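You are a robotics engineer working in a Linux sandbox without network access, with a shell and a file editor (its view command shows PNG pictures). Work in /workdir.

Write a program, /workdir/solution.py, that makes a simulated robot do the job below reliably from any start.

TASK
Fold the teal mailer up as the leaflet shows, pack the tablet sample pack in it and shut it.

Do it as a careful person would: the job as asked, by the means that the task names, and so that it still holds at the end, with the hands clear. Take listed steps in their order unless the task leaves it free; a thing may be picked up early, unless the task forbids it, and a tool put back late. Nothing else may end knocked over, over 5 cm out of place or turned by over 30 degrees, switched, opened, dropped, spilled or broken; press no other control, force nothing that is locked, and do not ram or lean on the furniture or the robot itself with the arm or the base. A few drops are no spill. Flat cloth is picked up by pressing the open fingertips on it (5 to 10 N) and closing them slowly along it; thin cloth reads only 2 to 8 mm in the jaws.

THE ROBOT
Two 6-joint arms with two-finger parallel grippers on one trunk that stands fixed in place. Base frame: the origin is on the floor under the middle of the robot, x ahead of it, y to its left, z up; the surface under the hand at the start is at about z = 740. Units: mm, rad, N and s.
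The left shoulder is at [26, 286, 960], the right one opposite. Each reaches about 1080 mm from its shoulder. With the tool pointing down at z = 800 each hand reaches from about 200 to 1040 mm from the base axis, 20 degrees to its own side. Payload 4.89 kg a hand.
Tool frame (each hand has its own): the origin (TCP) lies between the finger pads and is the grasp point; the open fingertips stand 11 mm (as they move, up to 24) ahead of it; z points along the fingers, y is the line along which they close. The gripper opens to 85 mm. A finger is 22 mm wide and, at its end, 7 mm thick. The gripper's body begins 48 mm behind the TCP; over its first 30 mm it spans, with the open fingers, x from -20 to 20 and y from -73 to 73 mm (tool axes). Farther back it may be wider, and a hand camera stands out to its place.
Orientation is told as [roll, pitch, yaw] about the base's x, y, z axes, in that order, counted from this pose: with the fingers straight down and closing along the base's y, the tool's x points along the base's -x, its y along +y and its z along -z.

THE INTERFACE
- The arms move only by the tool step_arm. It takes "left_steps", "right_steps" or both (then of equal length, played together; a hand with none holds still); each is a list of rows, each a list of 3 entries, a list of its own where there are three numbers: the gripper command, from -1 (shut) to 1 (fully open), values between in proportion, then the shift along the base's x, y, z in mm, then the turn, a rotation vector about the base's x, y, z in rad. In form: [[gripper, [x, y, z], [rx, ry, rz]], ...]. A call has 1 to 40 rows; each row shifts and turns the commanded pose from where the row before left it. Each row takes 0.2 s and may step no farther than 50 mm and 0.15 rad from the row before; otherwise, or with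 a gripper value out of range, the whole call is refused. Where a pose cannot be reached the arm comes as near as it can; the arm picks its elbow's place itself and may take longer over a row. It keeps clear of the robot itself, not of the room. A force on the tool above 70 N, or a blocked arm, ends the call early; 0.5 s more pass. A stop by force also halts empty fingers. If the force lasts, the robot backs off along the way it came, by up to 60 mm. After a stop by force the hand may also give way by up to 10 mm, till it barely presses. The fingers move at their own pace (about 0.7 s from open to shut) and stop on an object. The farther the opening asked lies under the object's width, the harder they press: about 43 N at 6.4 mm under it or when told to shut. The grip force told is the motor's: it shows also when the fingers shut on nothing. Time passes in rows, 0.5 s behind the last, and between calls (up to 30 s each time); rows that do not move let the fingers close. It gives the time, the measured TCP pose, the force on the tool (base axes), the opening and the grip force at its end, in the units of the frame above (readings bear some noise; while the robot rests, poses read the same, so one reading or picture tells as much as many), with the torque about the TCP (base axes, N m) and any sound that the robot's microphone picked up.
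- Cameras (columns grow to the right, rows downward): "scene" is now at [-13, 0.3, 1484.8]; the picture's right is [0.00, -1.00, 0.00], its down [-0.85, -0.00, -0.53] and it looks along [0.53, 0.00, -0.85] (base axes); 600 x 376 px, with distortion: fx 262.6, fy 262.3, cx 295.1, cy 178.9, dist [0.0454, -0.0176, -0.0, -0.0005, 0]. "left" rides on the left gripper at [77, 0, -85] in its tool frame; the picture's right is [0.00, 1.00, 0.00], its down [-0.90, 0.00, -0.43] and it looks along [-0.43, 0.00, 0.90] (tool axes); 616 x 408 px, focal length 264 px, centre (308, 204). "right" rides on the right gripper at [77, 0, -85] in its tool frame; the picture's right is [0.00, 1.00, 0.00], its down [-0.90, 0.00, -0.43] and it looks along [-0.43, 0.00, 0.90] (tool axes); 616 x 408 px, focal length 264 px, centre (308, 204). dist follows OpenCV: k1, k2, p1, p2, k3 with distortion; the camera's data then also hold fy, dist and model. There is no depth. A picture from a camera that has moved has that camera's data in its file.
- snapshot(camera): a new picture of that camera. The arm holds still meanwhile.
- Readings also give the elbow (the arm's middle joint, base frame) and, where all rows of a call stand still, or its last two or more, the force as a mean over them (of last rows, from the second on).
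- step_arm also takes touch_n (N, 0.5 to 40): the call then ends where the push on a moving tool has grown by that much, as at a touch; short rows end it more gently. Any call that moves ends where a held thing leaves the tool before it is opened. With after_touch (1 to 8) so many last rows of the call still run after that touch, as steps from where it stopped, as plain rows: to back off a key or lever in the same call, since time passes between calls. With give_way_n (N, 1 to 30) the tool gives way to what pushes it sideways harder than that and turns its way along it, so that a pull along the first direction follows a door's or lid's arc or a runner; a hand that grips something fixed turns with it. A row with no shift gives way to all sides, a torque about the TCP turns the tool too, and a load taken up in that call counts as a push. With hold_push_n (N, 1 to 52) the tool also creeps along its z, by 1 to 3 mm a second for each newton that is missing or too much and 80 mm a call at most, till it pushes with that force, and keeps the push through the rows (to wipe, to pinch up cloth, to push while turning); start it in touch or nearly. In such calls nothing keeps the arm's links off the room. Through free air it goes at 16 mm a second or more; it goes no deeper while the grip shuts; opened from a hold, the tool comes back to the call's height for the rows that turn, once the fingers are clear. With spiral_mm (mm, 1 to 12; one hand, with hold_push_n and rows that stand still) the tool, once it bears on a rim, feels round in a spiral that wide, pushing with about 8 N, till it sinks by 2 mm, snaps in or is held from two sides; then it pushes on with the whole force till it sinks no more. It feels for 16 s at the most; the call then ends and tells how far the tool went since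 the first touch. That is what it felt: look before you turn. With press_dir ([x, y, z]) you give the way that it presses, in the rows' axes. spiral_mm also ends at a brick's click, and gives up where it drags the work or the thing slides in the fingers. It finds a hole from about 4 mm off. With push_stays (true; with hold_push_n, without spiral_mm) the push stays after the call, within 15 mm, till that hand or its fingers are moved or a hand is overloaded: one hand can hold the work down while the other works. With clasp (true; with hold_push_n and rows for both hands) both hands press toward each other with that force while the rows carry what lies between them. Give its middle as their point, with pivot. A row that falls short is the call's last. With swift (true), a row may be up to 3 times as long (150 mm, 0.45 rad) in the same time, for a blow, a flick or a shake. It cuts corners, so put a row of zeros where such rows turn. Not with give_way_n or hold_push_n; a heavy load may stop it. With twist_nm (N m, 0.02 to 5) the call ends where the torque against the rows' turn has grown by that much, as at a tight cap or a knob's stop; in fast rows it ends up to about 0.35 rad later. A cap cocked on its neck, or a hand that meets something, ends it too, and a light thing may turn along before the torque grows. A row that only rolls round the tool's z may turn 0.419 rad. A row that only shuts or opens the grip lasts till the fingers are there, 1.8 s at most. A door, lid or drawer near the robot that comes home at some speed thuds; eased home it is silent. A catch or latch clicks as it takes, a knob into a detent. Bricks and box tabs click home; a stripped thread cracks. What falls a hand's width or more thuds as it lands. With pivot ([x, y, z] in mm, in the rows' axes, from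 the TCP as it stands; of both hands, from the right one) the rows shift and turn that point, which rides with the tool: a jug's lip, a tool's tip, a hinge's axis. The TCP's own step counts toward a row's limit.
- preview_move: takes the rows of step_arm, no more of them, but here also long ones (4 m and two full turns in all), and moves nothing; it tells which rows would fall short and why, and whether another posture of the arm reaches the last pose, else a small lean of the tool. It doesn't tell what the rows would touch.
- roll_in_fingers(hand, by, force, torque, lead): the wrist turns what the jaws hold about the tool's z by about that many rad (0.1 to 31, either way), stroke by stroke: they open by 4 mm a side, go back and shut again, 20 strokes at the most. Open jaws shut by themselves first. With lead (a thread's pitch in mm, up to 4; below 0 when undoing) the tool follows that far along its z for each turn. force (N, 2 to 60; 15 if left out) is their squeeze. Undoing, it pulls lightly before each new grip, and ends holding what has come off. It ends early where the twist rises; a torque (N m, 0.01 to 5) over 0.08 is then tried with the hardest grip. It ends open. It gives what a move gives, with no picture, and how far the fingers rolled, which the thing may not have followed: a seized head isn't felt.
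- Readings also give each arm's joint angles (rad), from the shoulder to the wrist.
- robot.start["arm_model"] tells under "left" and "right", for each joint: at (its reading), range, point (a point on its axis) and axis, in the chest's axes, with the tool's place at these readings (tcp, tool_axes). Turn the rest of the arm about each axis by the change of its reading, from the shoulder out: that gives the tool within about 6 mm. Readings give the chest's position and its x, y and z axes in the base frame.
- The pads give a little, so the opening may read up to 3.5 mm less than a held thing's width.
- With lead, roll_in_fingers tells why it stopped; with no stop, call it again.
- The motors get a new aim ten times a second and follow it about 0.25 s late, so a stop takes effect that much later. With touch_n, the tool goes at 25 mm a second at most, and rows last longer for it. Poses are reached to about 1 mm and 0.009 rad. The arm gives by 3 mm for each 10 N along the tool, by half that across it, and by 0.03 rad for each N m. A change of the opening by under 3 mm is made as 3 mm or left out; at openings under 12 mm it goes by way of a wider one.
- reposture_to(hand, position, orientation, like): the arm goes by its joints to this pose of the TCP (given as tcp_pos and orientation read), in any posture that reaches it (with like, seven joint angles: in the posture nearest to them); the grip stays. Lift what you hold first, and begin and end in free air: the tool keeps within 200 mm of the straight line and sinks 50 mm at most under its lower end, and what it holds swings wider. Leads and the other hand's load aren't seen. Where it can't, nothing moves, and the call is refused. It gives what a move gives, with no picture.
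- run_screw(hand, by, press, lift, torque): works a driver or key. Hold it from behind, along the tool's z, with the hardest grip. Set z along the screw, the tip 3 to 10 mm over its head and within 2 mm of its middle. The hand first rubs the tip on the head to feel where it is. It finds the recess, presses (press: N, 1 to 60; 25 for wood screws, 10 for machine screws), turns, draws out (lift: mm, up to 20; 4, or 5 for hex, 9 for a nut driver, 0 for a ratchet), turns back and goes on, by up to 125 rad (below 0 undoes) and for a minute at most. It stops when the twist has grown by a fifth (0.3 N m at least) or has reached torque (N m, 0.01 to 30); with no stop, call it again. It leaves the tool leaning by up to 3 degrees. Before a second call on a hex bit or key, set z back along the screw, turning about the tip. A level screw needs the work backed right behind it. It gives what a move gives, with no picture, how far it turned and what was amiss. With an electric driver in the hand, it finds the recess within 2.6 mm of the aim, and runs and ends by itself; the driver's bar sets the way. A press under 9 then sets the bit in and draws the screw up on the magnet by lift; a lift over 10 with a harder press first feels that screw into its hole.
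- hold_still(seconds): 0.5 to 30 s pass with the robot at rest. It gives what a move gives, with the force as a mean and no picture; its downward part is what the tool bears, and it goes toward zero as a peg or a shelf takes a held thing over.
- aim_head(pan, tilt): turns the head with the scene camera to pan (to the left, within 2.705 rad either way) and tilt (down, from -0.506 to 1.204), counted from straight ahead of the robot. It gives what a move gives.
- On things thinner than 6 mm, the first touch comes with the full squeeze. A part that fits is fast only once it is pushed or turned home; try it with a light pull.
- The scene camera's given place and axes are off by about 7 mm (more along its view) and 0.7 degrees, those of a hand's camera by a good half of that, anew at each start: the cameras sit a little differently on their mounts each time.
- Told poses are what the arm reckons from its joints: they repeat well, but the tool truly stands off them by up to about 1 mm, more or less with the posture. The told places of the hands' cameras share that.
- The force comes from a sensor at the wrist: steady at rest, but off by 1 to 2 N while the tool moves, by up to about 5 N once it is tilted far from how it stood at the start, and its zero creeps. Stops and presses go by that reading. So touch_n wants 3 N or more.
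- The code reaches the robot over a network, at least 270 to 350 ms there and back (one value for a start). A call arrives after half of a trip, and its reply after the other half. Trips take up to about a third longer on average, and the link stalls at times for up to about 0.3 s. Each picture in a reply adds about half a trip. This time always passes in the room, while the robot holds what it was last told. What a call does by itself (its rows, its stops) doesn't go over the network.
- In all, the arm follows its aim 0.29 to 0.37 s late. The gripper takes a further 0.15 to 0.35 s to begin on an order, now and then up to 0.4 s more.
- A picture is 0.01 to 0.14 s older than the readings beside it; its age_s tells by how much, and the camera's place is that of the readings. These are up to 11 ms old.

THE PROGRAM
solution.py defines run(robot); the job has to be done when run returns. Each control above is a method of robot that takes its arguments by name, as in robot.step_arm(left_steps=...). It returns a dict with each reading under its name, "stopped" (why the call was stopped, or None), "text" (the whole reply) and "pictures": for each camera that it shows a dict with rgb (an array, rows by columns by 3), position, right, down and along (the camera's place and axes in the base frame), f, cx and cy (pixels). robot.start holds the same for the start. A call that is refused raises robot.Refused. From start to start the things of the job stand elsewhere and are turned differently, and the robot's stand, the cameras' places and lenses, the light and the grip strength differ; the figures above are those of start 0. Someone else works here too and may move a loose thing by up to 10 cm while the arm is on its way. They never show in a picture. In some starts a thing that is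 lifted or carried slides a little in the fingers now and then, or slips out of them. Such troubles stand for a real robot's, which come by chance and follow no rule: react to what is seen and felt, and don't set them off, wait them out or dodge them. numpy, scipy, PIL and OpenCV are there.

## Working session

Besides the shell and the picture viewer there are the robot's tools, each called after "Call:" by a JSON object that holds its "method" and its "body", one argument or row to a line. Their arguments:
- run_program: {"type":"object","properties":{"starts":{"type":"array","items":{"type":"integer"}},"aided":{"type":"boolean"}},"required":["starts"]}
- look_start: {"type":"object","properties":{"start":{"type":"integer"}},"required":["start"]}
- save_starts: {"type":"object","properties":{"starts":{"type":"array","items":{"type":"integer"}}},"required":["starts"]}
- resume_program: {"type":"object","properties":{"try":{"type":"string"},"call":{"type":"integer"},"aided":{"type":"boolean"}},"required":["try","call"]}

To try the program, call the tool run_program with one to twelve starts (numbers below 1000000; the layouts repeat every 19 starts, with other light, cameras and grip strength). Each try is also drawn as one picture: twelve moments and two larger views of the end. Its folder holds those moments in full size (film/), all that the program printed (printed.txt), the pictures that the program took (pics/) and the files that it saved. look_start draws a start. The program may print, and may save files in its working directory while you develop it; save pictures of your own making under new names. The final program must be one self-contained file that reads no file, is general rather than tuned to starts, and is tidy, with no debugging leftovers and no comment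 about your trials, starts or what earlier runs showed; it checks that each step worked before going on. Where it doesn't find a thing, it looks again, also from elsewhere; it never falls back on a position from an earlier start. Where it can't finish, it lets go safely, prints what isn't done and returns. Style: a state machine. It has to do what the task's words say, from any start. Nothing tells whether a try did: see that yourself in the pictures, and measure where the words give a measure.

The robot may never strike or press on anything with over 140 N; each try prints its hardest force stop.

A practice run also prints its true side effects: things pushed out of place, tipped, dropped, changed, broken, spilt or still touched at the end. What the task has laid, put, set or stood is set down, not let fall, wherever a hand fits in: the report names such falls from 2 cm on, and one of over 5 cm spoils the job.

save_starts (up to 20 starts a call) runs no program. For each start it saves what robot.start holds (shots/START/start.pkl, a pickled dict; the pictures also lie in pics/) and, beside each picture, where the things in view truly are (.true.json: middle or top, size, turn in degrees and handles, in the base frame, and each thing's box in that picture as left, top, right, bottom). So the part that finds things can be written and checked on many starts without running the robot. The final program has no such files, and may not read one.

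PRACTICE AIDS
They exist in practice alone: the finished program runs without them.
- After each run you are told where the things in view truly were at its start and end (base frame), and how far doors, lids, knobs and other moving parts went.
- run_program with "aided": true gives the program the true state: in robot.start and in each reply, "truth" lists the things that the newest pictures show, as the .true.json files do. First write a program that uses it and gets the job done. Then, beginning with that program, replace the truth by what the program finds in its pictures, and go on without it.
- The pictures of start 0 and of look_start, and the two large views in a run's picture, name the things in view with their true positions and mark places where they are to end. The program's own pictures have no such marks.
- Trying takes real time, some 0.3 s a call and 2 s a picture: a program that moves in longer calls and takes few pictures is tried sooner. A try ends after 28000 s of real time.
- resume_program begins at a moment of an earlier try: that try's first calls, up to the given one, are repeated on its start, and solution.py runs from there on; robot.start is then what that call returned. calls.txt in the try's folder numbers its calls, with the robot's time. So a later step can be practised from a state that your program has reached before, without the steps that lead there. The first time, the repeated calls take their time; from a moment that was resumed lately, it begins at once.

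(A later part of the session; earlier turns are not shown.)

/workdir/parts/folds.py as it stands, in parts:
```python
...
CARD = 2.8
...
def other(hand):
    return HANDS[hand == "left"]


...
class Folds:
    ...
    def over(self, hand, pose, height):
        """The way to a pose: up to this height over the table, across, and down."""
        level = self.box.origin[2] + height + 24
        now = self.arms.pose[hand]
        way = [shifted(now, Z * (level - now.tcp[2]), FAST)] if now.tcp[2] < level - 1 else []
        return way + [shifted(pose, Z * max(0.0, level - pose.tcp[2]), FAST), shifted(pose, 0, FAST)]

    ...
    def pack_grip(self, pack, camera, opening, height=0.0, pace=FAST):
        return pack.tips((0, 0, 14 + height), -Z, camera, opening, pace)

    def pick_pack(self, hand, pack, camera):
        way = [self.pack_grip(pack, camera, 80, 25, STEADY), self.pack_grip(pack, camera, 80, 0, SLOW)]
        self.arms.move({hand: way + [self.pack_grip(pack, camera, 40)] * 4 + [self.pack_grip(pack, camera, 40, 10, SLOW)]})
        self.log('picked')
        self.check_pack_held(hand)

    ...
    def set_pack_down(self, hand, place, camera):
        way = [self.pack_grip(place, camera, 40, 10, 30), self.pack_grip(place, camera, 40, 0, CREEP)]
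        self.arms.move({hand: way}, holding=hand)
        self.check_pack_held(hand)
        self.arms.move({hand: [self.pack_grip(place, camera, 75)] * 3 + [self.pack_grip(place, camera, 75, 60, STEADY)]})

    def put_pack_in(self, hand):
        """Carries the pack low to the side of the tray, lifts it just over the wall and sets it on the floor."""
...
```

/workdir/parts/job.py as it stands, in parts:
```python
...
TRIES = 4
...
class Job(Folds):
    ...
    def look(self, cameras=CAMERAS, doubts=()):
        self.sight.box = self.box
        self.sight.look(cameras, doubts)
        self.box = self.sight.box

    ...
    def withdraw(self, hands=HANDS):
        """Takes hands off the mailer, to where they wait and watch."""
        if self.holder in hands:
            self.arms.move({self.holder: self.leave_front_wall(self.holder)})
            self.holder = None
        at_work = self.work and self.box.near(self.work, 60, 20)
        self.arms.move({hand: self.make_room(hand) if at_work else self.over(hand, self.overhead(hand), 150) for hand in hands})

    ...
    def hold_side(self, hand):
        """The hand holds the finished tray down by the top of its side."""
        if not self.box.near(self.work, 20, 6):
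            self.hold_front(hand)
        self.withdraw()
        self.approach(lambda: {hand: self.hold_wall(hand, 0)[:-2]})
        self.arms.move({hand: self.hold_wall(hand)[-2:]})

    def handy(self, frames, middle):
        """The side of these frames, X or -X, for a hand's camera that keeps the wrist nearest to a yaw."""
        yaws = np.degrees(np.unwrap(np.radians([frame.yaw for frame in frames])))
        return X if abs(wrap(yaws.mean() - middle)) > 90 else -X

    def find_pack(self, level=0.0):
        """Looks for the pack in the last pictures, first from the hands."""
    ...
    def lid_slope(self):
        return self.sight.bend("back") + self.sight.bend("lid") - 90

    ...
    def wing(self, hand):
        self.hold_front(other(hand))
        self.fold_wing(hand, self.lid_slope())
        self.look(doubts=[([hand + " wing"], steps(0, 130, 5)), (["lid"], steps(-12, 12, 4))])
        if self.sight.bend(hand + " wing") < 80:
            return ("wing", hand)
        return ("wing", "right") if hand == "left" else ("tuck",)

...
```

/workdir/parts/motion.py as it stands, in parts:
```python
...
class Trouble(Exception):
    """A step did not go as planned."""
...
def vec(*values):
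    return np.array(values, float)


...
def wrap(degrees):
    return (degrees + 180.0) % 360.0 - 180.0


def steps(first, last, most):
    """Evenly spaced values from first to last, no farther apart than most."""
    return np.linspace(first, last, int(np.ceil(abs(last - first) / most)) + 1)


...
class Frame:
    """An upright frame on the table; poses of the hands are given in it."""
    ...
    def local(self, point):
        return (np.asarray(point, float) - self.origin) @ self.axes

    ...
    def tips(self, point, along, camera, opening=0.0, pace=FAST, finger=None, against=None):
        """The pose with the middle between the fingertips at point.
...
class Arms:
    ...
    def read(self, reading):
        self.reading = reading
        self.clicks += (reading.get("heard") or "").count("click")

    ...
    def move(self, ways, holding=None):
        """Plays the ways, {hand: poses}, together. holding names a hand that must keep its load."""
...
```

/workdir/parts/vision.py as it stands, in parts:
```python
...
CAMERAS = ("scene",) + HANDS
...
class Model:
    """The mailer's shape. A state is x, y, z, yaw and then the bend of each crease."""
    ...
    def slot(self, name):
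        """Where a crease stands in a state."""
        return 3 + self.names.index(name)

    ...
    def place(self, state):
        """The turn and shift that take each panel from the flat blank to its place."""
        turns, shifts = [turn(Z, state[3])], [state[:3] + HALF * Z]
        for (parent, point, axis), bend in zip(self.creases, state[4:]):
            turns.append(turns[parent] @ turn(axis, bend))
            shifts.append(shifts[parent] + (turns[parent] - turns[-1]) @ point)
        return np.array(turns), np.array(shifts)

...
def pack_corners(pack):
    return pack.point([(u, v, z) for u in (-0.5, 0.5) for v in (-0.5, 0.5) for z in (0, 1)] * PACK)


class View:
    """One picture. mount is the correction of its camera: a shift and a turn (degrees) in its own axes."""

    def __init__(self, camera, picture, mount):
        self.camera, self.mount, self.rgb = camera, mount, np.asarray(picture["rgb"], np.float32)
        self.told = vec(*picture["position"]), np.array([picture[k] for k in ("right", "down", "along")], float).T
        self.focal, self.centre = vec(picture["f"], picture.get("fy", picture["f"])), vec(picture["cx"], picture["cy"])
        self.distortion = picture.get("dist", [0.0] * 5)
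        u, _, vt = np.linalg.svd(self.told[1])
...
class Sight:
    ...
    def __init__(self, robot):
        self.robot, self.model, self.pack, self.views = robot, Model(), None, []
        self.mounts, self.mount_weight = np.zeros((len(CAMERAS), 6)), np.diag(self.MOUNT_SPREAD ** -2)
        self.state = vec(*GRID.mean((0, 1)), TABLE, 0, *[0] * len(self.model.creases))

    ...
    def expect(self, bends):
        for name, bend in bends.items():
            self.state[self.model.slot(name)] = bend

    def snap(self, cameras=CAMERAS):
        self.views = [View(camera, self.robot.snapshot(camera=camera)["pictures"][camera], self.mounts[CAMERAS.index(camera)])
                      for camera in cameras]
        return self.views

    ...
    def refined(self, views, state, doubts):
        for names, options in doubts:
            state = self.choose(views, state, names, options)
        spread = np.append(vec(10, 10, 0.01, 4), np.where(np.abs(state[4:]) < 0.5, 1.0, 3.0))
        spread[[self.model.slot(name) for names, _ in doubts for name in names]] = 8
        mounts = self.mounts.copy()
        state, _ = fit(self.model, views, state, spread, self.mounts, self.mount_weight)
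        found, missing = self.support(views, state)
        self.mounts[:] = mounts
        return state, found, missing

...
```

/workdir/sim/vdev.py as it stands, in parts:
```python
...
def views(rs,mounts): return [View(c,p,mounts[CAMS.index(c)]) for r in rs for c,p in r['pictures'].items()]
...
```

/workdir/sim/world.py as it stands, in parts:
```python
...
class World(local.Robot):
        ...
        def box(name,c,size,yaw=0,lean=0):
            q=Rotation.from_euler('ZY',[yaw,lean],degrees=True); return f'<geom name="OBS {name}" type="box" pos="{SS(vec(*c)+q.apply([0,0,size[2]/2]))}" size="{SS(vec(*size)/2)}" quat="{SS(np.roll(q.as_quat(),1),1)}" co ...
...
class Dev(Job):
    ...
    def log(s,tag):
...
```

```bash
cd /workdir && cat parts/plan.py parts/job.py
```

```text
from vision import *

PLATFORM = 170.0                   # the robot's own stand ends here
SHOULDERS = {"left": vec(60, 420), "right": vec(60, -420)}
MIDDLE = vec(0, 45, 0)             # of the flat blank
HAND_ROOM = [(-275, -75), (275, -75), (275, 130), (190, 250), (80, 285), (-80, 285), (-150, 215), (-200, 125), (-275, 60)]
FEET = [(-205, -55), (-205, 55), (130, -70), (130, 60), (0, 220)]


def border(corners, spacing=15):
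    """Points all along a polygon that lies on the table."""
    corners = [(*corner, 0) for corner in corners]
    return np.array(between(corners + corners[:1], spacing))


def depth(mask):
    """The distance from each cell to the edge of a mask; negative outside it."""
    inside, outside = (cv2.distanceTransform(m.astype(np.uint8), cv2.DIST_L2, 5) for m in (mask, ~mask))
    return CELL * (inside - outside)


def disc(radius):
    return cv2.getStructuringElement(cv2.MORPH_ELLIPSE, (2 * int(radius / CELL) + 1,) * 2)


def lookup(field, points):
    cells = np.clip(np.round(on_grid(points)).astype(int), 0, np.array(field.shape[::-1]) - 1)
    return field[cells[..., 1], cells[..., 0]]


def least(field, points, yaw):
    """For each cell, the least of a field over these points of a frame that stands on the cell."""
    cells = np.round((points @ turn(Z, yaw).T)[:, :2] / CELL).astype(int)
    half = np.abs(cells).max()
    kernel = np.zeros((2 * half + 1,) * 2, np.uint8)
    kernel[cells[:, 1] + half, cells[:, 0] + half] = 1
    return cv2.erode(field, kernel, borderType=cv2.BORDER_CONSTANT, borderValue=-1000)


def glide(first, last):
    """Frames from one to the other; the blank turns about its middle."""
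    keys = [(*first.point(MIDDLE), 4 * first.yaw), (*last.point(MIDDLE), 4 * (first.yaw + wrap(last.yaw - first.yaw)))]
    keys[1] = keys[1][:3] + (keys[1][3] + 1e-6,)
    return [Frame(key[:3] - turn(Z, key[3] / 4) @ MIDDLE, key[3] / 4) for key in between(keys, 20)[1:]]


class Table:
    """A map of the table: support is the distance from its edge, room that from the things on it."""

    def __init__(self, sight, views):
        self.level, self.outline = sight.state[2], sight.model.points[sight.model.cut][::3]
        solids = sight.model.faces(sight.state) + [pack_corners(sight.pack)]
        around = np.linalg.norm(GRID - sight.box.point(MIDDLE)[:2], axis=-1) < 220
        wood, brown = np.zeros((2, *around.shape), bool)
        for view in views:
            above = view.from_above(self.level)
            r, g, b = np.moveaxis(np.log(cv2.GaussianBlur(above, (0, 0), 0.7) + 5), -1, 0)
            tone = np.dstack([r - g, g - b, g])
            tone -= np.median(tone[around & is_wood(above)], 0)
            even = np.hypot(*np.gradient(cv2.GaussianBlur(tone[..., 2] + tone[..., 0], (0, 0), 1.5))) < 0.03
            wood |= even & ((tone > (-0.06, -0.12, -0.45)) & (tone < (0.09, 0.25, 0.3))).all(-1) & (tone[..., 0] + 0.15 * tone[..., 2] > -0.08)
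            brown |= (tone[..., :2].sum(-1) > -0.2) & (np.abs(tone[..., 0] - 0.4 * tone[..., 1]) < 0.14) & (tone[..., 2] > -1.3)
        ours = cv2.dilate(views[0].shadow(solids, self.level), disc(15)) > 0
        _, parts = cv2.connectedComponents(cv2.morphologyEx(wood.astype(np.uint8), cv2.MORPH_OPEN, disc(10)), connectivity=4)
        top = np.isin(parts, parts[(depth(ours) > -30) & (parts > 0)])
        top = painted(top.shape, [np.argwhere(top)[:, ::-1]]) > 0
        self.support = depth(top) + 2 * CELL
        things = ~brown & ~ours & (self.support > 12)
        things = cv2.morphologyEx(things.astype(np.uint8), cv2.MORPH_OPEN, np.ones((3, 3), np.uint8)) > 0
        self.room = depth(~things & (GRID[..., 0] > PLATFORM))

    def best(self, score, yaws):
        """The frame at which score(yaw), a map, is highest."""
        maps = np.array([score(yaw) for yaw in yaws])
        index, row, column = np.unravel_index(maps.argmax(), maps.shape)
        return Frame((*GRID[row, column], self.level), yaws[index])

    def work_place(self):
        """Where the mailer has room to be folded, with its lid away from the robot and in reach of both hands."""
        def score(yaw):
            value = np.minimum(least(self.room, border(HAND_ROOM), yaw), 30) + 2 * np.minimum(least(self.support, border(FEET), yaw), 15)
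            for hand, shoulder in SHOULDERS.items():
                for wrist in ((60, -60, 0), (380, 0, 0), (60, 200, 0)):
                    reach = np.linalg.norm(GRID + (turn(Z, yaw) @ (wrist * vec(SIDE[hand], 1, 1)))[:2] - shoulder, axis=-1)
                    value += np.minimum(0, np.minimum(reach - 330, 850 - reach))
            return value - 0.03 * np.linalg.norm(GRID - (450, -100), axis=-1) - 0.4 * abs(yaw + 90)

        return self.best(score, np.arange(-135, -44, 5))

    def route(self, first, last):
        """Frames that slide the blank to an open spot, turn it there and slide it on."""
        def through(spot):
            a, b = (Frame(spot - f.axes @ MIDDLE, f.yaw) for f in (first, last))
            return glide(first, a) + glide(a, b) + glide(b, last)

        def cost(frames):
            room = lookup(self.room, np.array([f.point(self.outline) for f in frames])).min(1)
            support = lookup(self.support, np.array([f.origin for f in frames]))
            return (np.maximum(30 - room, 0) ** 2).sum() + (np.maximum(60 - support, 0) ** 2).sum() + 10 * len(frames)

        offsets = steps(-105, 105, 15)
        return min((through(last.point(MIDDLE) + vec(x, y, 0)) for x in offsets for y in offsets), key=cost)

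    def free_of(self, frames, work):
        """The distance from all that the blank and the hands need on their way through these frames."""
        needed = [f.point(border(corners)) for f in frames for corners in BLANK_PARTS]
        needed += [frames[0].point(border(FRONT_ROOM)), work.point(border(HAND_ROOM))]
        return depth(painted(GRID.shape, map(on_grid, needed)) == 0)

    def pack_margin(self, free, yaw):
        """A map of how much room a pack has to spare, with the hand that grips it."""
        pack = border([(-55, -26), (55, -26), (55, 26), (-55, 26)], 10)
        hand = border([(-55, -65), (55, -65), (55, 65), (-55, 65)])
        return np.min([least(free, pack, yaw), least(self.support, 0.6 * pack, yaw), least(self.room, hand, yaw)], 0)

    def pack_place(self, free, pack, work):
        """A spot near the pack, left of the work place, where it is out of the way."""
        line = [lookup(self.room, pack.origin[:2] + share * (GRID - pack.origin[:2])) for share in steps(0, 1, 0.05)]
        detour = np.maximum(min(70, line[0].min()) - np.min(line, 0), 0) + 0.04 * np.linalg.norm(GRID - pack.origin[:2], axis=-1)
        detour += np.maximum(330 - np.linalg.norm(GRID - SHOULDERS["left"], axis=-1), 0)
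        detour += np.maximum((GRID - work.origin[:2]) @ work.axes[:2, 0] + 180, 0)
        return self.best(lambda yaw: np.minimum(self.pack_margin(free, yaw), 25) - detour, pack.yaw + np.arange(-75, 91, 15))


BLANK_PARTS = [[(-210, -57), (-141, -111), (141, -111), (210, -57), (210, 57), (141, 109), (-141, 109), (-210, 57)],
               [(-127, 109), (127, 109), (127, 200), (70, 268), (-70, 268), (-127, 200)]]
FRONT_ROOM = [(-70, -190), (70, -190), (70, 0), (-70, 0)]
from plan import *

TRIES = 4
SIDE_CREASES = ("outer", "top", "inner")


class Job(Folds):
    """The state machine. Each state does one step, checks it and names the state that follows."""

    def __init__(self, robot):
        super().__init__(Arms(robot))
        self.robot, self.sight = robot, Sight(robot)
        self.table = self.work = self.holder = None
        self.clicks = dict.fromkeys(HANDS, 0)

    def run(self):
        state, tries = ("survey",), Counter()
        while state != ("done",):
            tries[state] += 1
            if tries[state] > TRIES:
                return print("Not done: the step '%s' and all that follows it." % " ".join(state))
            try:
                self.log('=' + " ".join(state))
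                state = getattr(self, state[0])(*state[1:])
            except (Trouble, self.robot.Refused) as trouble:
                print("Step '%s': %s." % (" ".join(state), trouble))
                self.log('TROUBLE %s' % trouble)
                self.let_go()
        print("The mailer is folded, packed and shut.")

    def look(self, cameras=CAMERAS, doubts=()):
        self.sight.box = self.box
        self.sight.look(cameras, doubts)
        self.box = self.sight.box

    def approach(self, ways):
        """Brings hands near along ways(), and follows the mailer if it has been moved meanwhile."""
        for _ in range(TRIES):
            before, moves = self.box, ways()
            self.arms.move(moves)
            self.look(("scene", *moves))
            if self.box.near(before, 8, 4):
                return
        raise Trouble("the mailer does not lie still")

    def overhead(self, hand, camera=None):
        """A pose from which a hand's camera sees the whole blank."""
        out = -SIDE[hand] * Y
        above = Frame(self.box.point(MIDDLE), 0)
        return above.tips(170 * out - 30 * X + 300 * Z, leaning(out, 18), -X if camera is None else camera)

    def withdraw(self, hands=HANDS):
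        """Takes hands off the mailer, to where they wait and watch."""
        if self.holder in hands:
            self.arms.move({self.holder: self.leave_front_wall(self.holder)})
            self.holder = None
        at_work = self.work and self.box.near(self.work, 60, 20)
        self.arms.move({hand: self.make_room(hand) if at_work else self.over(hand, self.overhead(hand), 150) for hand in hands})

    def let_go(self):
        """After a trouble: sets down and opens what is held, and lifts the hands straight off."""
        try:
            for hand in HANDS:
                pose = self.arms.pose[hand]
                if pose.opening < self.arms.width(hand) - 6:
                    self.lower_load(hand)
                opening = min(OPEN, self.arms.width(hand) + 14) if self.arms.width(hand) > 1 else 0
                self.arms.move({hand: [shifted(self.arms.pose[hand], 0, opening=opening)] * 3})
            self.holder = None
            self.arms.move({hand: [shifted(pose, -20 * pose.axes[:, 2], SLOW), shifted(pose, 70 * Z - 40 * pose.axes[:, 2], STEADY)]
                            for hand, pose in self.arms.pose.items() if pose.tcp[2] < TABLE + 200} or {"left": []})
            if self.box:
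                self.withdraw()
                self.look()
        except (Trouble, self.robot.Refused) as trouble:
            print("While letting go: %s." % trouble)

    def lower_load(self, hand):
        rows = [[2 * self.arms.pose[hand].opening / OPEN - 1, [0, 0, -4], [0, 0, 0]]] * 25
        self.arms.read(self.robot.step_arm(**{hand + "_steps": rows}, touch_n=6))
        self.arms.pose[hand] = self.arms.measured(hand)._replace(opening=self.arms.pose[hand].opening)

    def hold_front(self, hand):
        """The hand takes the front wall, brings the mailer back to its place if need be, and pins it down."""
        if self.holder != hand:
            self.withdraw([other(hand)])
            self.approach(lambda: {hand: self.above_front_wall(hand)})
            self.take_front_wall(hand)
            self.holder = hand
        if not self.box.near(self.work, 20, 6):
            self.carry(hand, None, glide(self.box, self.work))
            self.withdraw([other(hand)])
        self.arms.move({hand: [self.pin(hand)]})
        self.sight.expect({"front": 90})
        self.look()

    def hold_side(self, hand):
        """The hand holds the finished tray down by the top of its side."""
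        if not self.box.near(self.work, 20, 6):
            self.hold_front(hand)
        self.withdraw()
        self.approach(lambda: {hand: self.hold_wall(hand, 0)[:-2]})
        self.arms.move({hand: self.hold_wall(hand)[-2:]})

    def handy(self, frames, middle):
        """The side of these frames, X or -X, for a hand's camera that keeps the wrist nearest to a yaw."""
        yaws = np.degrees(np.unwrap(np.radians([frame.yaw for frame in frames])))
        return X if abs(wrap(yaws.mean() - middle)) > 90 else -X

    def find_pack(self, level=0.0):
        """Looks for the pack in the last pictures, first from the hands."""
        near = self.sight.pack and self.sight.pack.origin
        for around in (near, None):
            for view in self.sight.views[::-1]:
                pack = self.sight.find_pack(view, self.box.origin[2] + level, around)
                if pack:
                    self.sight.pack = pack
                    return pack
        raise Trouble("the pack is not in sight")

    def take_pack(self):
        """The left hand picks the pack up after a last look from close by; gives the side of its camera."""
        for _ in range(TRIES):
            pack = self.sight.pack
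            camera = self.handy([pack], -60)
            self.arms.move({"left": self.over("left", self.pack_grip(pack, camera, 80, 70), 110)})
            self.sight.snap(("scene", "left"))
            seen = self.find_pack()
            seen = Frame(seen.origin, pack.yaw + wrap(2 * (seen.yaw - pack.yaw)) / 2)
            if seen.near(pack, 12, 10):
                self.pick_pack("left", seen, camera)
                self.sight.pack = seen
                return camera
        raise Trouble("the pack does not lie still")

    def lid_slope(self):
        return self.sight.bend("back") + self.sight.bend("lid") - 90

    def survey(self):
        """Finds the blank, the pack and the room on the table, and learns how the cameras sit."""
        self.arms.move({hand: [shifted(pose, Z * max(0.0, TABLE + 330 - pose.tcp[2]))] for hand, pose in self.arms.pose.items()})
        for pan in (None, 0.0, 0.5, -0.5):
            if pan is not None:
                self.arms.read(self.robot.aim_head(pan=pan, tilt=0.95))
            with suppress(Trouble):
                self.sight.calibrate(self.sight.snap(["scene"]))
                break
        else:
            raise Trouble("the blank is not in sight")
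        self.box, views = self.sight.box, list(self.sight.views)
        for cameras in ((Y, -Y), (-X, -X)):
            self.arms.move({hand: [self.overhead(hand, camera)] for hand, camera in zip(HANDS, cameras)})
            views += self.sight.snap()
        self.sight.calibrate(views)
        self.box = self.sight.box
        self.find_pack()
        self.table = Table(self.sight, [view for view in views if view.camera == "scene"])
        self.work = self.table.work_place()
        self.log('work %s %s' % (self.work.origin, self.work.yaw))
        return ("park_pack",)

    def park_pack(self):
        """Sets the pack aside if it lies where the blank or the hands have to go."""
        free = self.table.free_of([self.box] + self.table.route(self.box, self.work), self.work)
        pack = self.find_pack()
        place = self.table.pack_place(free, pack, self.work)
        now, then = (lookup(self.table.pack_margin(free, p.yaw), p.origin) for p in (pack, place))
        self.log('margin %.0f %.0f %s' % (now, then, place.origin))
        if now >= min(5, then - 15):
            return ("front_wall",) if self.sight.bend("front") < 68 else ("turn_blank",)
        camera = self.take_pack()
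        pack = self.sight.pack
        self.set_pack_down("left", Frame(place.origin, pack.yaw + wrap(2 * (place.yaw - pack.yaw)) / 2), camera)
        self.sight.pack = place
        self.withdraw()
        self.look()
        return ("park_pack",)

    def front_wall(self):
        hand = "right" if self.box.axes[1, 1] > 0 else "left"
        camera = self.handy([self.box], -2 * Arms.FREE_YAW[other(hand)])
        bend = self.sight.bend("front")

        def hover():
            poses = self.front_wall_start(hand, camera)[1:]
            return {h: self.over(h, shifted(pose, 65 * Z), 65) for h, pose in zip((hand, other(hand)), poses)}

        self.approach(hover)
        self.raise_front_wall(hand, camera, bend)
        self.withdraw()
        self.look(doubts=[(["front"], steps(0, 100, 5))])
        return ("park_pack",) if self.sight.bend("front") >= 68 else ("front_wall",)

    def turn_blank(self):
        """Slides the blank by its front wall to the work place."""
        route = self.table.route(self.box, self.work)
        camera = self.handy([self.box] + route, -60)
        self.arms.move({"right": self.over("right", shifted(self.overhead("right"), -120 * Y), 150)})
        self.approach(lambda: {"left": self.above_front_wall("left", camera)})
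        self.take_front_wall("left", camera)
        self.carry("left", camera, self.table.route(self.box, self.work))
        self.holder = "left"
        self.withdraw(HANDS if camera[0] > 0 else ["right"])
        self.look()
        return ("back_wall",) if self.box.near(self.work, 20, 6) else ("turn_blank",)

    def back_wall(self):
        self.hold_front("left")
        self.holder = None
        self.raise_back_wall()
        self.sight.expect({"back": 90, "left back ear": -20, "right back ear": -20})
        self.look(doubts=[(["back"], steps(0, 104, 4)), (["lid"], steps(-12, 24, 4))]
                  + [([hand + " back ear"], steps(-40, 10, 5)) for hand in HANDS])
        return ("ears", "right") if self.sight.bend("back") >= 82 else ("back_wall",)

    def ears(self, hand):
        names = [hand + " back ear", hand + " front ear"]
        self.hold_front(other(hand))
        self.fold_ears(hand)
        self.sight.expect(dict.fromkeys(names, 87))
        self.look(doubts=[(["back"], steps(70, 98, 4))] + [([name], steps(-30, 110, 5)) for name in names])
        if min(map(self.sight.bend, names)) < 65:
            return ("ears", hand)
        return ("ears", "left") if hand == "right" else ("straighten",)

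    def straighten(self):
        self.hold_front("right")
        self.right_back_wall("left")
        self.withdraw(["left"])
        self.look(doubts=[(["back"], steps(74, 98, 3))])
        return ("side", "left") if self.sight.bend("back") >= 85 else ("straighten",)

    def side(self, hand):
        names = [hand + " " + name for name in SIDE_CREASES]
        self.hold_front(other(hand))
        heard = self.arms.clicks
        self.roll_side(hand)
        for along, force in ((0, 35), (12, 48), (-12, 48)):
            self.seat_side(hand, along, force)
            if self.arms.clicks >= heard + 2:
                break
        self.withdraw([hand])
        self.sight.expect({hand + " back ear": 90, hand + " front ear": 90})
        self.look(doubts=[(names, [(0, 0, 0), (25, 5, 5), (50, 25, 10), (50, 45, 45), (55, 60, 65), (90, 86, 94)])])
        if self.arms.clicks < heard + 2 or self.sight.bend(names[0]) < 84:
            return ("side", hand)
        return ("side", "right") if hand == "left" else ("pack",)

    def pack(self):
        self.hold_side("right")
        self.find_pack()
        self.take_pack()
        self.put_pack_in("left")
        self.withdraw()
        self.look()
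        self.sight.pack = self.box
        inside = self.box.local(self.find_pack(CARD).origin)
        self.log('inside %s' % inside.round())
        return ("wing", "left") if np.all(np.abs(inside[:2]) < 25) else ("pack",)

    def wing(self, hand):
        self.hold_front(other(hand))
        self.fold_wing(hand, self.lid_slope())
        self.look(doubts=[([hand + " wing"], steps(0, 130, 5)), (["lid"], steps(-12, 12, 4))])
        if self.sight.bend(hand + " wing") < 80:
            return ("wing", hand)
        return ("wing", "right") if hand == "left" else ("tuck",)

    def tuck(self):
        self.hold_side("right")
        self.fold_tuck("left", self.lid_slope())
        self.look(doubts=[(["tuck"], steps(0, 70, 5)), (["lid"], steps(-16, 12, 4))])
        return ("shut",) if self.sight.bend("tuck") > 25 else ("tuck",)

    def shut(self):
        self.shut_lid("left", self.lid_slope())
        self.withdraw()
        self.arms.wait(3)
        self.sight.expect({"tuck": 88})
        self.look(doubts=[(["lid"], steps(0, 92, 4))])
        return ("done",) if self.lid_slope() > 85 else ("shut",)


def run(robot):
    Job(robot).run()
```

```bash
cd /workdir && cat build.py parts/aid.py sim/world.py sim/vdev.py; cat tmp/show.sh
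```

```text
import sys,re
out=[]
for f in sys.argv[1:]:
    s=open(f).read()
    s=re.sub(r'^from (motion|folds|vision|model|aid|job|plan) import \*\n','',s,flags=re.M)
    out.append(s.strip('\n'))
open('/workdir/solution.py','w').write('\n\n\n'.join(out)+'\n')
from folds import *
import pickle
SH={'front wall':'F','back wall':'B','lid':'lid','tuck flap':'tuck'}
def short(n): return SH.get(n) or n[0].upper()+''.join(w[0] for w in n.split()[1:])
def note(*a):
    with open('log.txt','a') as f: print(*a,file=f)
class Aided(Folds):
    def __init__(s,robot): super().__init__(Arms(robot)); s.robot=robot; s.seen={}; s.states={}; s.look()
    def truth(s):
        new={t['name']:t for t in s.arms.reading.get('truth',[])}; s.seen.update(new); M='teal mailer '
        if 'teal mailer' in new:
            R=turn(Z,new['teal mailer']['yaw']); flat=new['teal mailer']['tilt']<2
            def slope(n,sg):
                for side,k in(('left',1),('right',-1)):
                    if M+side+n in new:
                        a=k*np.array(new[M+side+n]['axis'])@R; return np.degrees(np.arctan2(a[2]*sg,a[1]))
            for n,e,sg in(('front wall',' front ear',-1),('back wall',' back ear',1)):
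                if M+n not in new and flat and slope(e,sg) is not None: s.seen[M+n]={'now':slope(e,sg)}
            if M+'lid' not in new and flat and slope(' lid wing',1) is not None and M+'back wall' in s.seen: s.seen[M+'lid']={'now':wrap(slope(' lid wing',1)-s.seen[M+'back wall']['now'])}
        return s.seen
    def look(s):
        t=s.truth()['teal mailer']; s.box=Frame([*t['centre'][:2],740],t['yaw'])
    def angle(s,n): return s.truth().get('teal mailer '+n,{}).get('now',np.nan)
    def snap(s,cam,name=None):
        r=s.robot.snapshot(camera=cam); s.arms.reading['truth']=r['truth']; s.truth()
        if name: pickle.dump(r,open(name+'.pkl','wb'))
    def log(s,tag):
        s.states[s.arms.reading['t']]=((s.box.origin,s.box.yaw),{h:tuple(p) for h,p in s.arms.pose.items()},s.seen); pickle.dump(s.states,open('states.pkl','wb'))
        a=s.arms; T=s.truth(); t=T['teal mailer']
        note('%5.1f %-9s'%(a.reading['t'],tag),*['%s%s e%.0f w%.0f'%(h[0],np.round(a.force(h)@s.box.axes).astype(int).tolist(),np.linalg.norm(a.pose[h].tcp-a.reading[h+'_tcp_pos']),a.width(h)) for h in HANDS],np.round(s.box.local(t['centre'])).astype(int).tolist(),round(wrap(t['yaw']-s.box.yaw)),t['tilt'],' '.join('%s=%.0f'%(short(k[12:]),v['now']) for k,v in sorted(T.items()) if abs(v.get('now',0))>1.5),*re.findall(r'(?i)(?:sound|click|thud|microphone)[^\n]{0,60}',a.reading['text']))
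    def restore(s,state):
        b,p,seen=state; s.box=Frame(*b); s.arms.pose={h:Pose(np.array(q[0]),np.array(q[1]),*q[2:]) for h,q in p.items()}; s.seen={**seen,**s.seen}
def variant(robot): return [262.6,291.1,268.5,278.4,260.7,298.1,302.9,269.9,322.0,320.1,285.1,248.4].index(round(robot.start['pictures']['scene']['f'],1))
class Spy:
    """Logs sounds and stops of every call."""
    def __init__(s,robot): s.robot=robot; s.start=robot.start; s.Refused=robot.Refused; s.n=0
    def __getattr__(s,name):
        def call(**k):
            r=getattr(s.robot,name)(**k); s.n+=1
            extra={a:b for a,b in r.items() if not a.startswith(('left_','right_','chest','head')) and a not in('t','text','pictures','truth','taken') and b}
            if extra: note('   #%d'%s.n,r.get('t'),extra)
            with open('texts.txt','a') as f: print('#%d'%s.n,name,r['text'],file=f)
            return r
        return call
import sys,json,pickle,time; sys.path[:0]=['/workdir/sim','/workdir/parts']
import local; from local import mujoco, S as SS
from job import *
np.set_printoptions(precision=1,suppress=True,linewidth=200)
LEAF={0:((725,64),(775,-361)),1:((692,94),(689,-328)),2:((714,92),(728,-347)),3:((683,283),(992,-28)),4:((656,94),(683,-333)),5:((711,61),(769,-361)),6:((694,56),(783,-361)),7:((819,125),(819,-314)),8:((728,69),(725,-356)),9:((650,92),(728,-328)),10:((775,56),(781,-375)),11:((789,292),(781,-139)),12:((822,183),(828,-239)),13:((714,-75),(733,-494)),14:((678,47),(675,-378)),15:((769,-97),(733,-522)),16:((719,131),(756,-303)),17:((669,72),(675,-353)),18:((744,-56),(744,-486))}
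class World(local.Robot):
    def __init__(s,n,seed=0,shift=(0,0,0)):
        st=pickle.load(open(f'/workdir/shots/{n}/start.pkl','rb')); T={}
        for c in CAMERAS: T.update({t['name']:t for t in json.load(open(f'/workdir/shots/{n}/pics/000_{c}.true.json'))['things']})
        m,k=T['teal mailer'],T['tablet sample pack']; s.scene={a:b for a,b in st['pictures']['scene'].items() if a not in('dist','rgb')}
        sg=Sight(None); v=View('scene',st['pictures']['scene'],sg.mounts[0]); sg.calibrate([v]); d=vec(*m['centre'][:2],0)-vec(*sg.state[:2],0); pk=sg.find_pack(v,740)
        tex=v.from_above(740).clip(0,255).astype('u1'); hole=cv2.dilate(v.shadow(sg.model.faces(sg.state)+[pack_corners(pk)],740),disc(15))
        tex=cv2.inpaint(tex,hole,3,cv2.INPAINT_TELEA); s.tex=cv2.warpAffine(tex,np.array([[1,0,d[0]/CELL],[0,1,d[1]/CELL]]),tex.shape[1::-1])
        ex=''
        def box(name,c,size,yaw=0,lean=0):
            q=Rotation.from_euler('ZY',[yaw,lean],degrees=True); return f'<geom name="OBS {name}" type="box" pos="{SS(vec(*c)+q.apply([0,0,size[2]/2]))}" size="{SS(vec(*size)/2)}" quat="{SS(np.roll(q.as_quat(),1),1)}" contype="0" conaffinity="0" group="2"/>'
        a,b=np.array(LEAF[n%19],float); ex+=box('leaflet',(*((a+b)/2+d[:2]),740),(2,430,265),np.degrees(np.arctan2(*(a-b)[::-1]))-90,15)
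        if 'yellow plug' in T:
            x,y,_=T['yellow plug']['centre']; ex+=box('plate',(x+105,y-150,740),(140,390,5))+box('rig',(x+105,y-170,740),(90,330,95))+box('plugs',(x-60,y-150,740),(140,345,14))+box('sign',(x+235,y-200,740),(2,310,220),0,15)
        ex+=box('platform',(-100,0,700),(520,1200,95))
        super().__init__(vec(*m['centre'][:2])+shift[:2],m['yaw']+shift[2],(*k['centre'][:2],k['yaw']),extra=ex)
        for h in HANDS:
            s.p[h]=vec(*st[h+'_tcp_pos']); s.aim(h,s.p[h],local.R0); a=s.m.joint(h+'0').qposadr[0]; s.d.qpos[a:a+7]=s.m.qpos_spring[a:a+7]; s.q[h]=vec(*st[h+'_joint angles'])
        s.tick(.1); s.start=s.reply(); s.mounts=(np.random.default_rng(n+seed).normal(size=18)*Sight.MOUNT_SPREAD*.6).reshape(3,6); s.check(); s.notes={}
    def aim_head(s,pan,tilt): return s.reply()
    def snapshot(s,camera):
        m,d=s.m,s.d
        if camera=='scene': p=dict(s.scene); W,H=600,376
        else:
            t,R=s.pose(camera); p=dict(position=t+R@[77,0,-85],right=R@[0,1,0],down=R@unit([-.9026,0,-.4305]),along=R@unit([-.4305,0,.9026]),f=264.5,cx=308,cy=204); W,H=616,408
        p['rgb']=np.zeros((H,W,3)); v=View(camera,p,s.mounts[CAMERAS.index(camera)]); R=v.told[1]@turn(v.mount[3:],1); eye=v.eye
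        a,b=np.meshgrid((np.arange(W)-v.centre[0])/v.focal[0],(np.arange(H)-v.centre[1])/v.focal[1]); V=np.dstack([a,b,a*0+1])@R.T
        P=eye+V*((740-eye[2])/np.minimum(V[...,2:],-.01)); im=cv2.remap(s.tex,on_grid(P).astype('f4'),None,1,borderValue=(120,85,45)).astype('f4')
        def hull(i):
            c=m.geom_aabb[i,:3]+m.geom_aabb[i,3:]*np.array([(x,y,z) for x in(-1,1) for y in(-1,1) for z in(-1,1)]); return v.project((d.geom_xpos[i]+c@d.geom_xmat[i].reshape(3,3).T)*1e3)
        mask=cv2.dilate(painted(im.shape,[hull(i) for i,n in enumerate(s.N) if n in local.PAN or n=='pack']),np.ones((15,15),'u1'))>0
        U=V[mask]/np.linalg.norm(V[mask],axis=1)[:,None]; N=len(U)
        if N:
            g=np.zeros(N,np.int32); t=np.zeros(N); n=np.zeros(N*3); o=eye+R[:,2]*(8 if camera!='scene' else 0)*0
            if camera!='scene': own=m.geom(camera+' camera').id; m.geom_group[own]=3
            mujoco.mj_multiRay(m,d,o/1e3,U.ravel(),np.array([1,0,0,0,0,0],'u1'),1,-1,g,t,n,N,10); n=n.reshape(-1,3)
            if camera!='scene': m.geom_group[own]=0
            card=np.array([x in local.PAN for x in s.N])[g]; face=abs((d.geom_xmat[g].reshape(-1,3,3).transpose(0,2,1)@n[...,None])[...,0])
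            face=abs((d.xmat[m.geom_bodyid[g]].reshape(-1,3,3)[:,:,2]*n).sum(1))>.7
            col=np.where(card[:,None],np.where(face[:,None],vec(45,160,155)*(.5+.5*abs(n[:,2:])),vec(110,80,50)),vec(25,20,18))
            col[g==m.geom('pack').id]=(70,100,190); col[g<=0]=im[mask][g<=0]; im[mask]=col
        p['rgb']=cv2.GaussianBlur(im,(0,0),.7).clip(0,255).astype('u1'); s.last=p['rgb']; s.tick(.3)
        return {'pictures':{camera:p}}
SH={'front':'F','back':'B','lid':'lid','tuck':'tuck','front wall':'F','back wall':'B','tuck flap':'tuck'}
def short(n): return SH.get(n) or n[0].upper()+''.join(w[0] for w in n.split()[1:])
TN={'front':'front wall','back':'back wall','tuck':'tuck flap','lid':'lid'}
for h in HANDS:
    for a,b in(('front ear',)*2,('back ear',)*2,('wing','lid wing'),('outer','outer wall'),('top','wall top'),('inner','inner wall')): TN[h+' '+a]=h+' '+b
class DevSight(Sight):
    verbose=1
    def note(s,st,found,missing,tag):
        r=s.robot; t=r.reply()['truth'][-2]; A=r.angles(); e=Frame(st[:3],st[3]).local(t['centre'])[:2]
        bad=' '.join('%s %.0f/%.0f'%(short(n),a,A[TN[n]]) for n,a in zip(s.model.names[1:],st[4:]) if abs(a-A[TN[n]])>4)
        if s.verbose>1 or (s.verbose and (bad or abs(e).max()>1 or missing>.1*found)): print('      see',tag,e,round(wrap(t['yaw']-st[3]),1),found,missing,bad)
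class Dev(Job):
    verbose=0; stop=None; keep=None
    def __init__(s,r): super().__init__(r); s.sight=DevSight(r)
    def log(s,tag):
        r=s.robot; t=r.reply()['truth'][-2]
        if tag[0]=='=' and s.keep: s.keep(s,tag)
        if s.box and (s.verbose or tag[0] in '=T' or tag[:4] in('work','marg','insi')):
            print('%5.1f %-9s'%(r.d.time,tag),*['%s%s'%(h[0],np.round(r.force(h)@s.box.axes).astype(int).tolist()) for h in HANDS if s.verbose],*([np.round(s.box.local(t['centre']),1).tolist(),round(wrap(t['yaw']-s.box.yaw),1),' '.join('%s=%.0f'%(short(k),v) for k,v in r.angles().items() if abs(v)>1)] if s.verbose else []))
        if not s.verbose: r.notes={k:v for k,v in r.notes.items() if re.search('OBS|HANDS|UNREACH|margin|singular|L[0-9]|camera|pack',k[1])}
        if r.notes and not s.verbose: print('      before',tag,end='')
        r.report(); r.tag=tag
        if tag==s.stop: raise KeyboardInterrupt
if __name__=='__main__':
    for n in eval(sys.argv[1]):
        print('#### layout',n); t=time.time(); r=World(n); j=Dev(r); j.verbose=int(sys.argv[2]); j.stop=sys.argv[3] if sys.argv[3:] else None
        try: j.run()
        except KeyboardInterrupt: pass
        print('sim %.0f real %.0f peak %.0f'%(r.d.time,time.time()-t,r.peak),flush=True)
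import sys,pickle,time; sys.path[:0]=['/workdir/parts']
from vision import *
np.set_printoptions(precision=1,suppress=True,linewidth=200)
M=Model(); CAMS=('left','right','scene')
TN={'front':'front wall','back':'back wall','tuck':'tuck flap','lid':'lid'}
for h in HANDS:
    for a,b in(('front ear',)*2,('back ear',)*2,('wing','lid wing'),('outer','outer wall'),('top','wall top'),('inner','inner wall')): TN[h+' '+a]=h+' '+b
def rd(f): return pickle.load(open('/workdir/runs/'+f+'.pkl','rb'))
def true_state(*rs):
    T={t['name']:t for r in rs for t in r['truth']}; m=T['teal mailer']
    return vec(*m['centre'][:2],740,m['yaw'],*[T.get('teal mailer '+TN[n],{}).get('now',np.nan) for n in M.names[1:]])
def views(rs,mounts): return [View(c,p,mounts[CAMS.index(c)]) for r in rs for c,p in r['pictures'].items()]
W0=np.diag(vec(4,4,4,.4,.4,.4,4,4,4,.4,.4,.4,7,7,10,.7,.7,.7)**-2)
def draw(st,v,k=2,reach=2):
    im=cv2.resize(v.rgb[:,:,::-1].astype('u1'),None,fx=k,fy=k,interpolation=cv2.INTER_CUBIC); e=match_edges(M,st,v,reach); P=v.project(M.edge_points(st)[e.index])
    for p,t,f,m in zip(P,e.target,e.found,e.missing):
        cv2.circle(im,tuple(((p+.5)*k).astype(int).tolist()),2,(0,255,255) if f else (0,0,255) if m else (255,0,255),-1)
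    return im
def mosaic(ims,n=2,name='/workdir/tmp/a.png'):
    H=max(i.shape[0] for i in ims); W=max(i.shape[1] for i in ims); ims=[np.pad(i,((0,H-i.shape[0]),(0,W-i.shape[1]),(0,0))) for i in ims]; ims+=[ims[0]*0]*(-len(ims)%n)
    cv2.imwrite(name,np.vstack([np.hstack(ims[i:i+n]) for i in range(0,len(ims),n)]))
#!/bin/bash
# show.sh run start [from] : condensed log
sed -n "/${3:-.}/,\$p" /workdir/runs/$1_start$2/log.txt | sed 's/ e[0-9]* / /g; s/, /,/g' | cut -c1-${4:-200}
```

```bash
cd /workdir && python - <<'EOF'
import re
p='parts/job.py'; s=open(p).read()
a=s.index('    def find_pack(self, level=0.0):'); b=s.index('    def lid_slope(self):')
s=s[:a]+'''    def find_pack(self):
        """Looks for the pack in the last pictures, then from high over its last place and over the mailer."""
        for lookout in (self.sight.pack or self.box, self.box, None):
            if self.sight.locate_pack():
                return self.sight.pack
            if lookout:
                self.arms.move({"left": self.over("left", Frame(lookout.origin, 0).tips(vec(-30, 60, 300), -Z, Y), 300)})
                self.sight.snap(("scene", "left"))
        raise Trouble("the pack is not in sight")

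    def take_pack(self, place):
        """The left hand picks the pack up, to bring it to a place; gives the side of the hand's camera."""
        for _ in range(TRIES):
            pack = self.sight.pack
            camera = self.handy([pack, alike(place, pack)], -50)
            self.arms.move({"left": self.over("left", self.pack_grip(pack, camera, 80, 70), 110)})
            self.sight.snap(("scene", "left"))
            self.sight.pack = alike(self.find_pack(), pack)
            if self.sight.pack.near(pack, 12, 10):
                self.pick_pack("left", self.sight.pack, camera)
                return camera
        raise Trouble("the pack does not lie still")

    def packed(self):
        """Whether the last pictures show the pack lying on the tray's floor."""
        for view in self.sight.views:
            pack = self.sight.find_pack(view, self.box.origin[2] + CARD, self.box.origin)
            if pack and np.all(np.abs(self.box.local(pack_corners(pack))[:, :2]) < (92, 62)):
                self.log('inside %s' % self.box.local(pack.origin).round())
                return True
        return False

'''+s[b:]
s=s.replace('''        camera = self.take_pack()
        pack = self.sight.pack
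        self.set_pack_down("left", Frame(place.origin, pack.yaw + wrap(2 * (place.yaw - pack.yaw)) / 2), camera)
''','''        camera = self.take_pack(place)
        self.set_pack_down("left", alike(place, self.sight.pack), camera)
''')
a=s.index('    def pack(self):'); b=s.index('    def wing(self, hand):')
s=s[:a]+'''    def pack(self):
        if self.packed():
            return ("wing", "left")
        self.hold_side("right")
        self.sight.locate_pack()
        self.take_pack(self.box)
        self.put_pack_in("left")
        self.withdraw()
        self.look()
        return ("pack",)

'''+s[b:]
s=s.replace('TRIES = 4','TRIES = 5')
s=s.replace('''self.look(doubts=[(["back"], steps(0, 104, 4)), (["lid"], steps(-12, 24, 4))]''','''self.look(doubts=[(["back"], steps(0, 104, 4)), (["lid"], steps(-12, 24, 4)), (["front"], steps(72, 92, 4))]''')
s=s.replace('''        return ("side", "right") if hand == "left" else ("pack",)
''','''        self.sight.fix(dict(zip(names, LATCHED), **{hand + " back ear": 90, hand + " front ear": 90}))
        if hand == "left":
            return ("side", "right")
        self.sight.fix({"front": 90, "back": 90})
        return ("pack",)
''')
s=s.replace('(55, 60, 65), (90, 86, 94)]','(55, 60, 65), LATCHED]')
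s=s.replace('SIDE_CREASES = ("outer", "top", "inner")','SIDE_CREASES = ("outer", "top", "inner")\nLATCHED = (90, 86, 94)             # their bends in a finished side')
open(p,'w').write(s)

p='parts/vision.py'; s=open(p).read()
s=s.replace('''        self.robot, self.model, self.pack, self.views = robot, Model(), None, []
''','''        self.robot, self.model, self.pack, self.views, self.fixed = robot, Model(), None, [], []
''')
s=s.replace('''    def snap(self, cameras=CAMERAS):''','''    def fix(self, bends):
        """Notes bends that cannot change any more."""
        self.expect(bends)
        self.fixed += map(self.model.slot, bends)

    def snap(self, cameras=CAMERAS):''')
s=s.replace('''np.where(np.abs(state[4:]) < 0.5, 1.0, 3.0))
        spread[[self.model.slot(name) for names, _ in doubts for name in names]] = 8
''','''np.where(np.abs(state[4:]) < 2, 0.7, 5.0))
        spread[self.fixed] = 0.3
        spread[[self.model.slot(name) for names, _ in doubts for name in names]] = 8
''')
s=s.rstrip('\n')+'''

    def locate_pack(self):
        """Renews the pack's place from the last pictures, if they show it; those from the hands count first."""
        for near in (self.pack and self.pack.origin, None):
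            for view in self.views[::-1]:
                pack = self.find_pack(view, self.state[2], near)
                if pack:
                    self.pack = pack
                    return True
        return False
'''
s=s.replace('''class View:''','''def alike(pack, other):
    """The same pack's frame, end for end if that brings it nearer to the other's yaw."""
    return Frame(pack.origin, other.yaw + wrap(2 * (pack.yaw - other.yaw)) / 2)


class View:''')
open(p,'w').write(s)

p='parts/plan.py'; s=open(p).read()
a=s.index('\n\nBLANK_PARTS'); tail=s[a:].strip('\n'); s=s[:a].rstrip('\n')+'\n'
s=s.replace('FEET = ',tail+'\nFEET = ')
open(p,'w').write(s)
EOF
sed -n 1,14p parts/plan.py; cd sim; export OMP_NUM_THREADS=1 OPENBLAS_NUM_THREADS=1
(python world.py "range(0,19,2)" 0 =back_wall > ../tmp/m_a.txt 2>&1 &) ; (python world.py "range(1,19,2)" 0 =back_wall > ../tmp/m_b.txt 2>&1 &) ; ls ../runs/025_start0 ../runs/025_start0/pics | head -40; cat ../runs/025_start0/pics/*.json | head -c 1200
```

```text
from vision import *

PLATFORM = 170.0                   # the robot's own stand ends here
SHOULDERS = {"left": vec(60, 420), "right": vec(60, -420)}
MIDDLE = vec(0, 45, 0)             # of the flat blank
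HAND_ROOM = [(-275, -75), (275, -75), (275, 130), (190, 250), (80, 285), (-80, 285), (-150, 215), (-200, 125), (-275, 60)]
BLANK_PARTS = [[(-210, -57), (-141, -111), (141, -111), (210, -57), (210, 57), (141, 109), (-141, 109), (-210, 57)],
               [(-127, 109), (127, 109), (127, 200), (70, 268), (-70, 268), (-127, 200)]]
FRONT_ROOM = [(-70, -190), (70, -190), (70, 0), (-70, 0)]
FEET = [(-205, -55), (-205, 55), (130, -70), (130, 60), (0, 220)]


def border(corners, spacing=15):
    """Points all along a polygon that lies on the table."""
../runs/025_start0:
calls.txt
film
film.png
log.txt
pics
printed.txt
shut_left.pkl
shut_scene.pkl
sides_left.pkl
sides_right.pkl
sides_scene.pkl
solution.py
states.pkl
tuck_scene.pkl
wings_left.pkl
wings_scene.pkl

../runs/025_start0/pics:
083_right.json
083_right.png
095_scene.json
095_scene.png
096_left.json
096_left.png
097_right.json
097_right.png
098_left.json
098_left.png
100_left.json
100_left.png
107_left.json
107_left.png
111_left.json
111_left.png
118_right.json
118_right.png
124_scene.json
124_scene.png
125_left.json
{"position": [332.9, -370.7, 989.0], "right": [0.0013, 0.9062, 0.4229], "down": [0.903, -0.1828, 0.3889], "along": [0.4298, 0.3813, -0.8185], "f": 264.5, "cx": 308.0, "cy": 204.0, "age_s": 0.037}{"position": [-13.0, 0.4, 1484.8], "right": [0.0044, -1.0, 0.0], "down": [-0.8494, -0.0037, -0.5277], "along": [0.5277, 0.0023, -0.8494], "f": 262.6, "cx": 295.1, "cy": 178.9, "fy": 262.3, "dist": [0.0454, -0.0176, -0.0, -0.0005, 0], "model": "radial", "age_s": 0.028}{"position": [333.1, 120.3, 987.1], "right": [0.002, 0.9056, -0.4242], "down": [0.9023, 0.1812, 0.3911], "along": [0.4311, -0.3835, -0.8168], "f": 264.5, "cx": 308.0, "cy": 204.0, "age_s": 0.04}{"position": [331.9, -369.5, 988.4], "right": [0.0032, 0.9068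, 0.4216], "down": [0.9019, -0.1847, 0.3906], "along": [0.4321, 0.3789, -0.8184], "f": 264.5, "cx": 308.0, "cy": 204.0, "age_s": 0.04}{"position": [333.1, 120.3, 987.1], "right": [0.002, 0.9056, -0.4242], "down": [0.9023, 0.1812, 0.3911], "along": [0.4311, -0.3836, -0.8168], "f": 264.5, "cx": 308.0, "cy": 204.0, "age_s": 0.039}{"position": [562.8, 167.7, 910.4], "right": [-0.0018, 1.0, 0.003], "down": [0.9021, 0.0003, 0.4315], "along": [0.4315, 0.0035, -0.9021], "f": 264.5, "cx
```

```bash
cd /workdir && df -h . | tail -1; head -c 900 tmp/e9.py; echo; cat tmp/state.py; head -12 runs/025_start0/calls.txt | cut -c1-200; tail -3 runs/026_start0/calls.txt | cut -c1-200; cat tmp/m_a.txt tmp/m_b.txt
```

```text
/dev/vda        252G  1.9G   80G   3% /
def run(robot):
    robot=Spy(robot); j=Aided(robot); a=j.arms; j.restore(STATE)
    try:
        h='left'; out=SIDE[h]*X
        pose=j.box.tips(89*out+57.8*Z,leaning(out,10),out,against=Z)
        a.move({h:j.over(h,shifted(pose,10*Z),90)}); j.log('above')
        for d in(1,5,10,15,20):
            a.move({h:[shifted(pose,-d*Z,CREEP)]*3}); j.log('press %d'%d); note(j.box.local(a.measured(h).tcp).round(1))
        a.wait(4); j.log('held')
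        a.move({h:[shifted(pose,15*Z,CREEP)]}); j.log('off'); a.move({h:j.make_room(h)}); j.snap(h,'seat_left'); j.log('away')
        h='right'; out=SIDE[h]*X
        def pinch(opening,height,pace=CREEP): return j.box.tips((93+HALF-max(opening,9.8)/2)*out+height*Z,-Z,-Y,opening,pace)
        a.move({h:j.over(h,pinch(9,70)._replace(opening=30),90)+[pinch(9,40,SLOW)._replace(opening=30)]+[pinch(0,40)]*5}); j.log('gripped')
        for d in(5,10,15,20):
import pickle,sys,numpy as np
st=pickle.load(open('/workdir/runs/%s/states.pkl'%sys.argv[1],'rb')); t=float(sys.argv[2]); k=min(st,key=lambda a:abs(a-t))
def c(x):
    if isinstance(x,dict): return {k:c(v) for k,v in x.items()}
    if isinstance(x,(list,tuple,np.ndarray)): return [c(v) for v in x]
    return x if isinstance(x,(str,type(None))) else float(x)
open('/workdir/tmp/st.py','w').write('STATE=%r\n'%c(st[k])); print(k)
1 0.2 s snapshot
2 2.7 s step_arm
3 3.0 s snapshot
4 6.3 s step_arm
5 11.1 s step_arm
6 11.4 s snapshot
7 18.8 s step_arm
8 21.0 s step_arm
9 23.4 s step_arm
10 26.3 s step_arm
11 28.3 s step_arm
12 33.9 s step_arm
83 284.2 s step_arm
84 284.5 s snapshot
85 285.0 s snapshot
```

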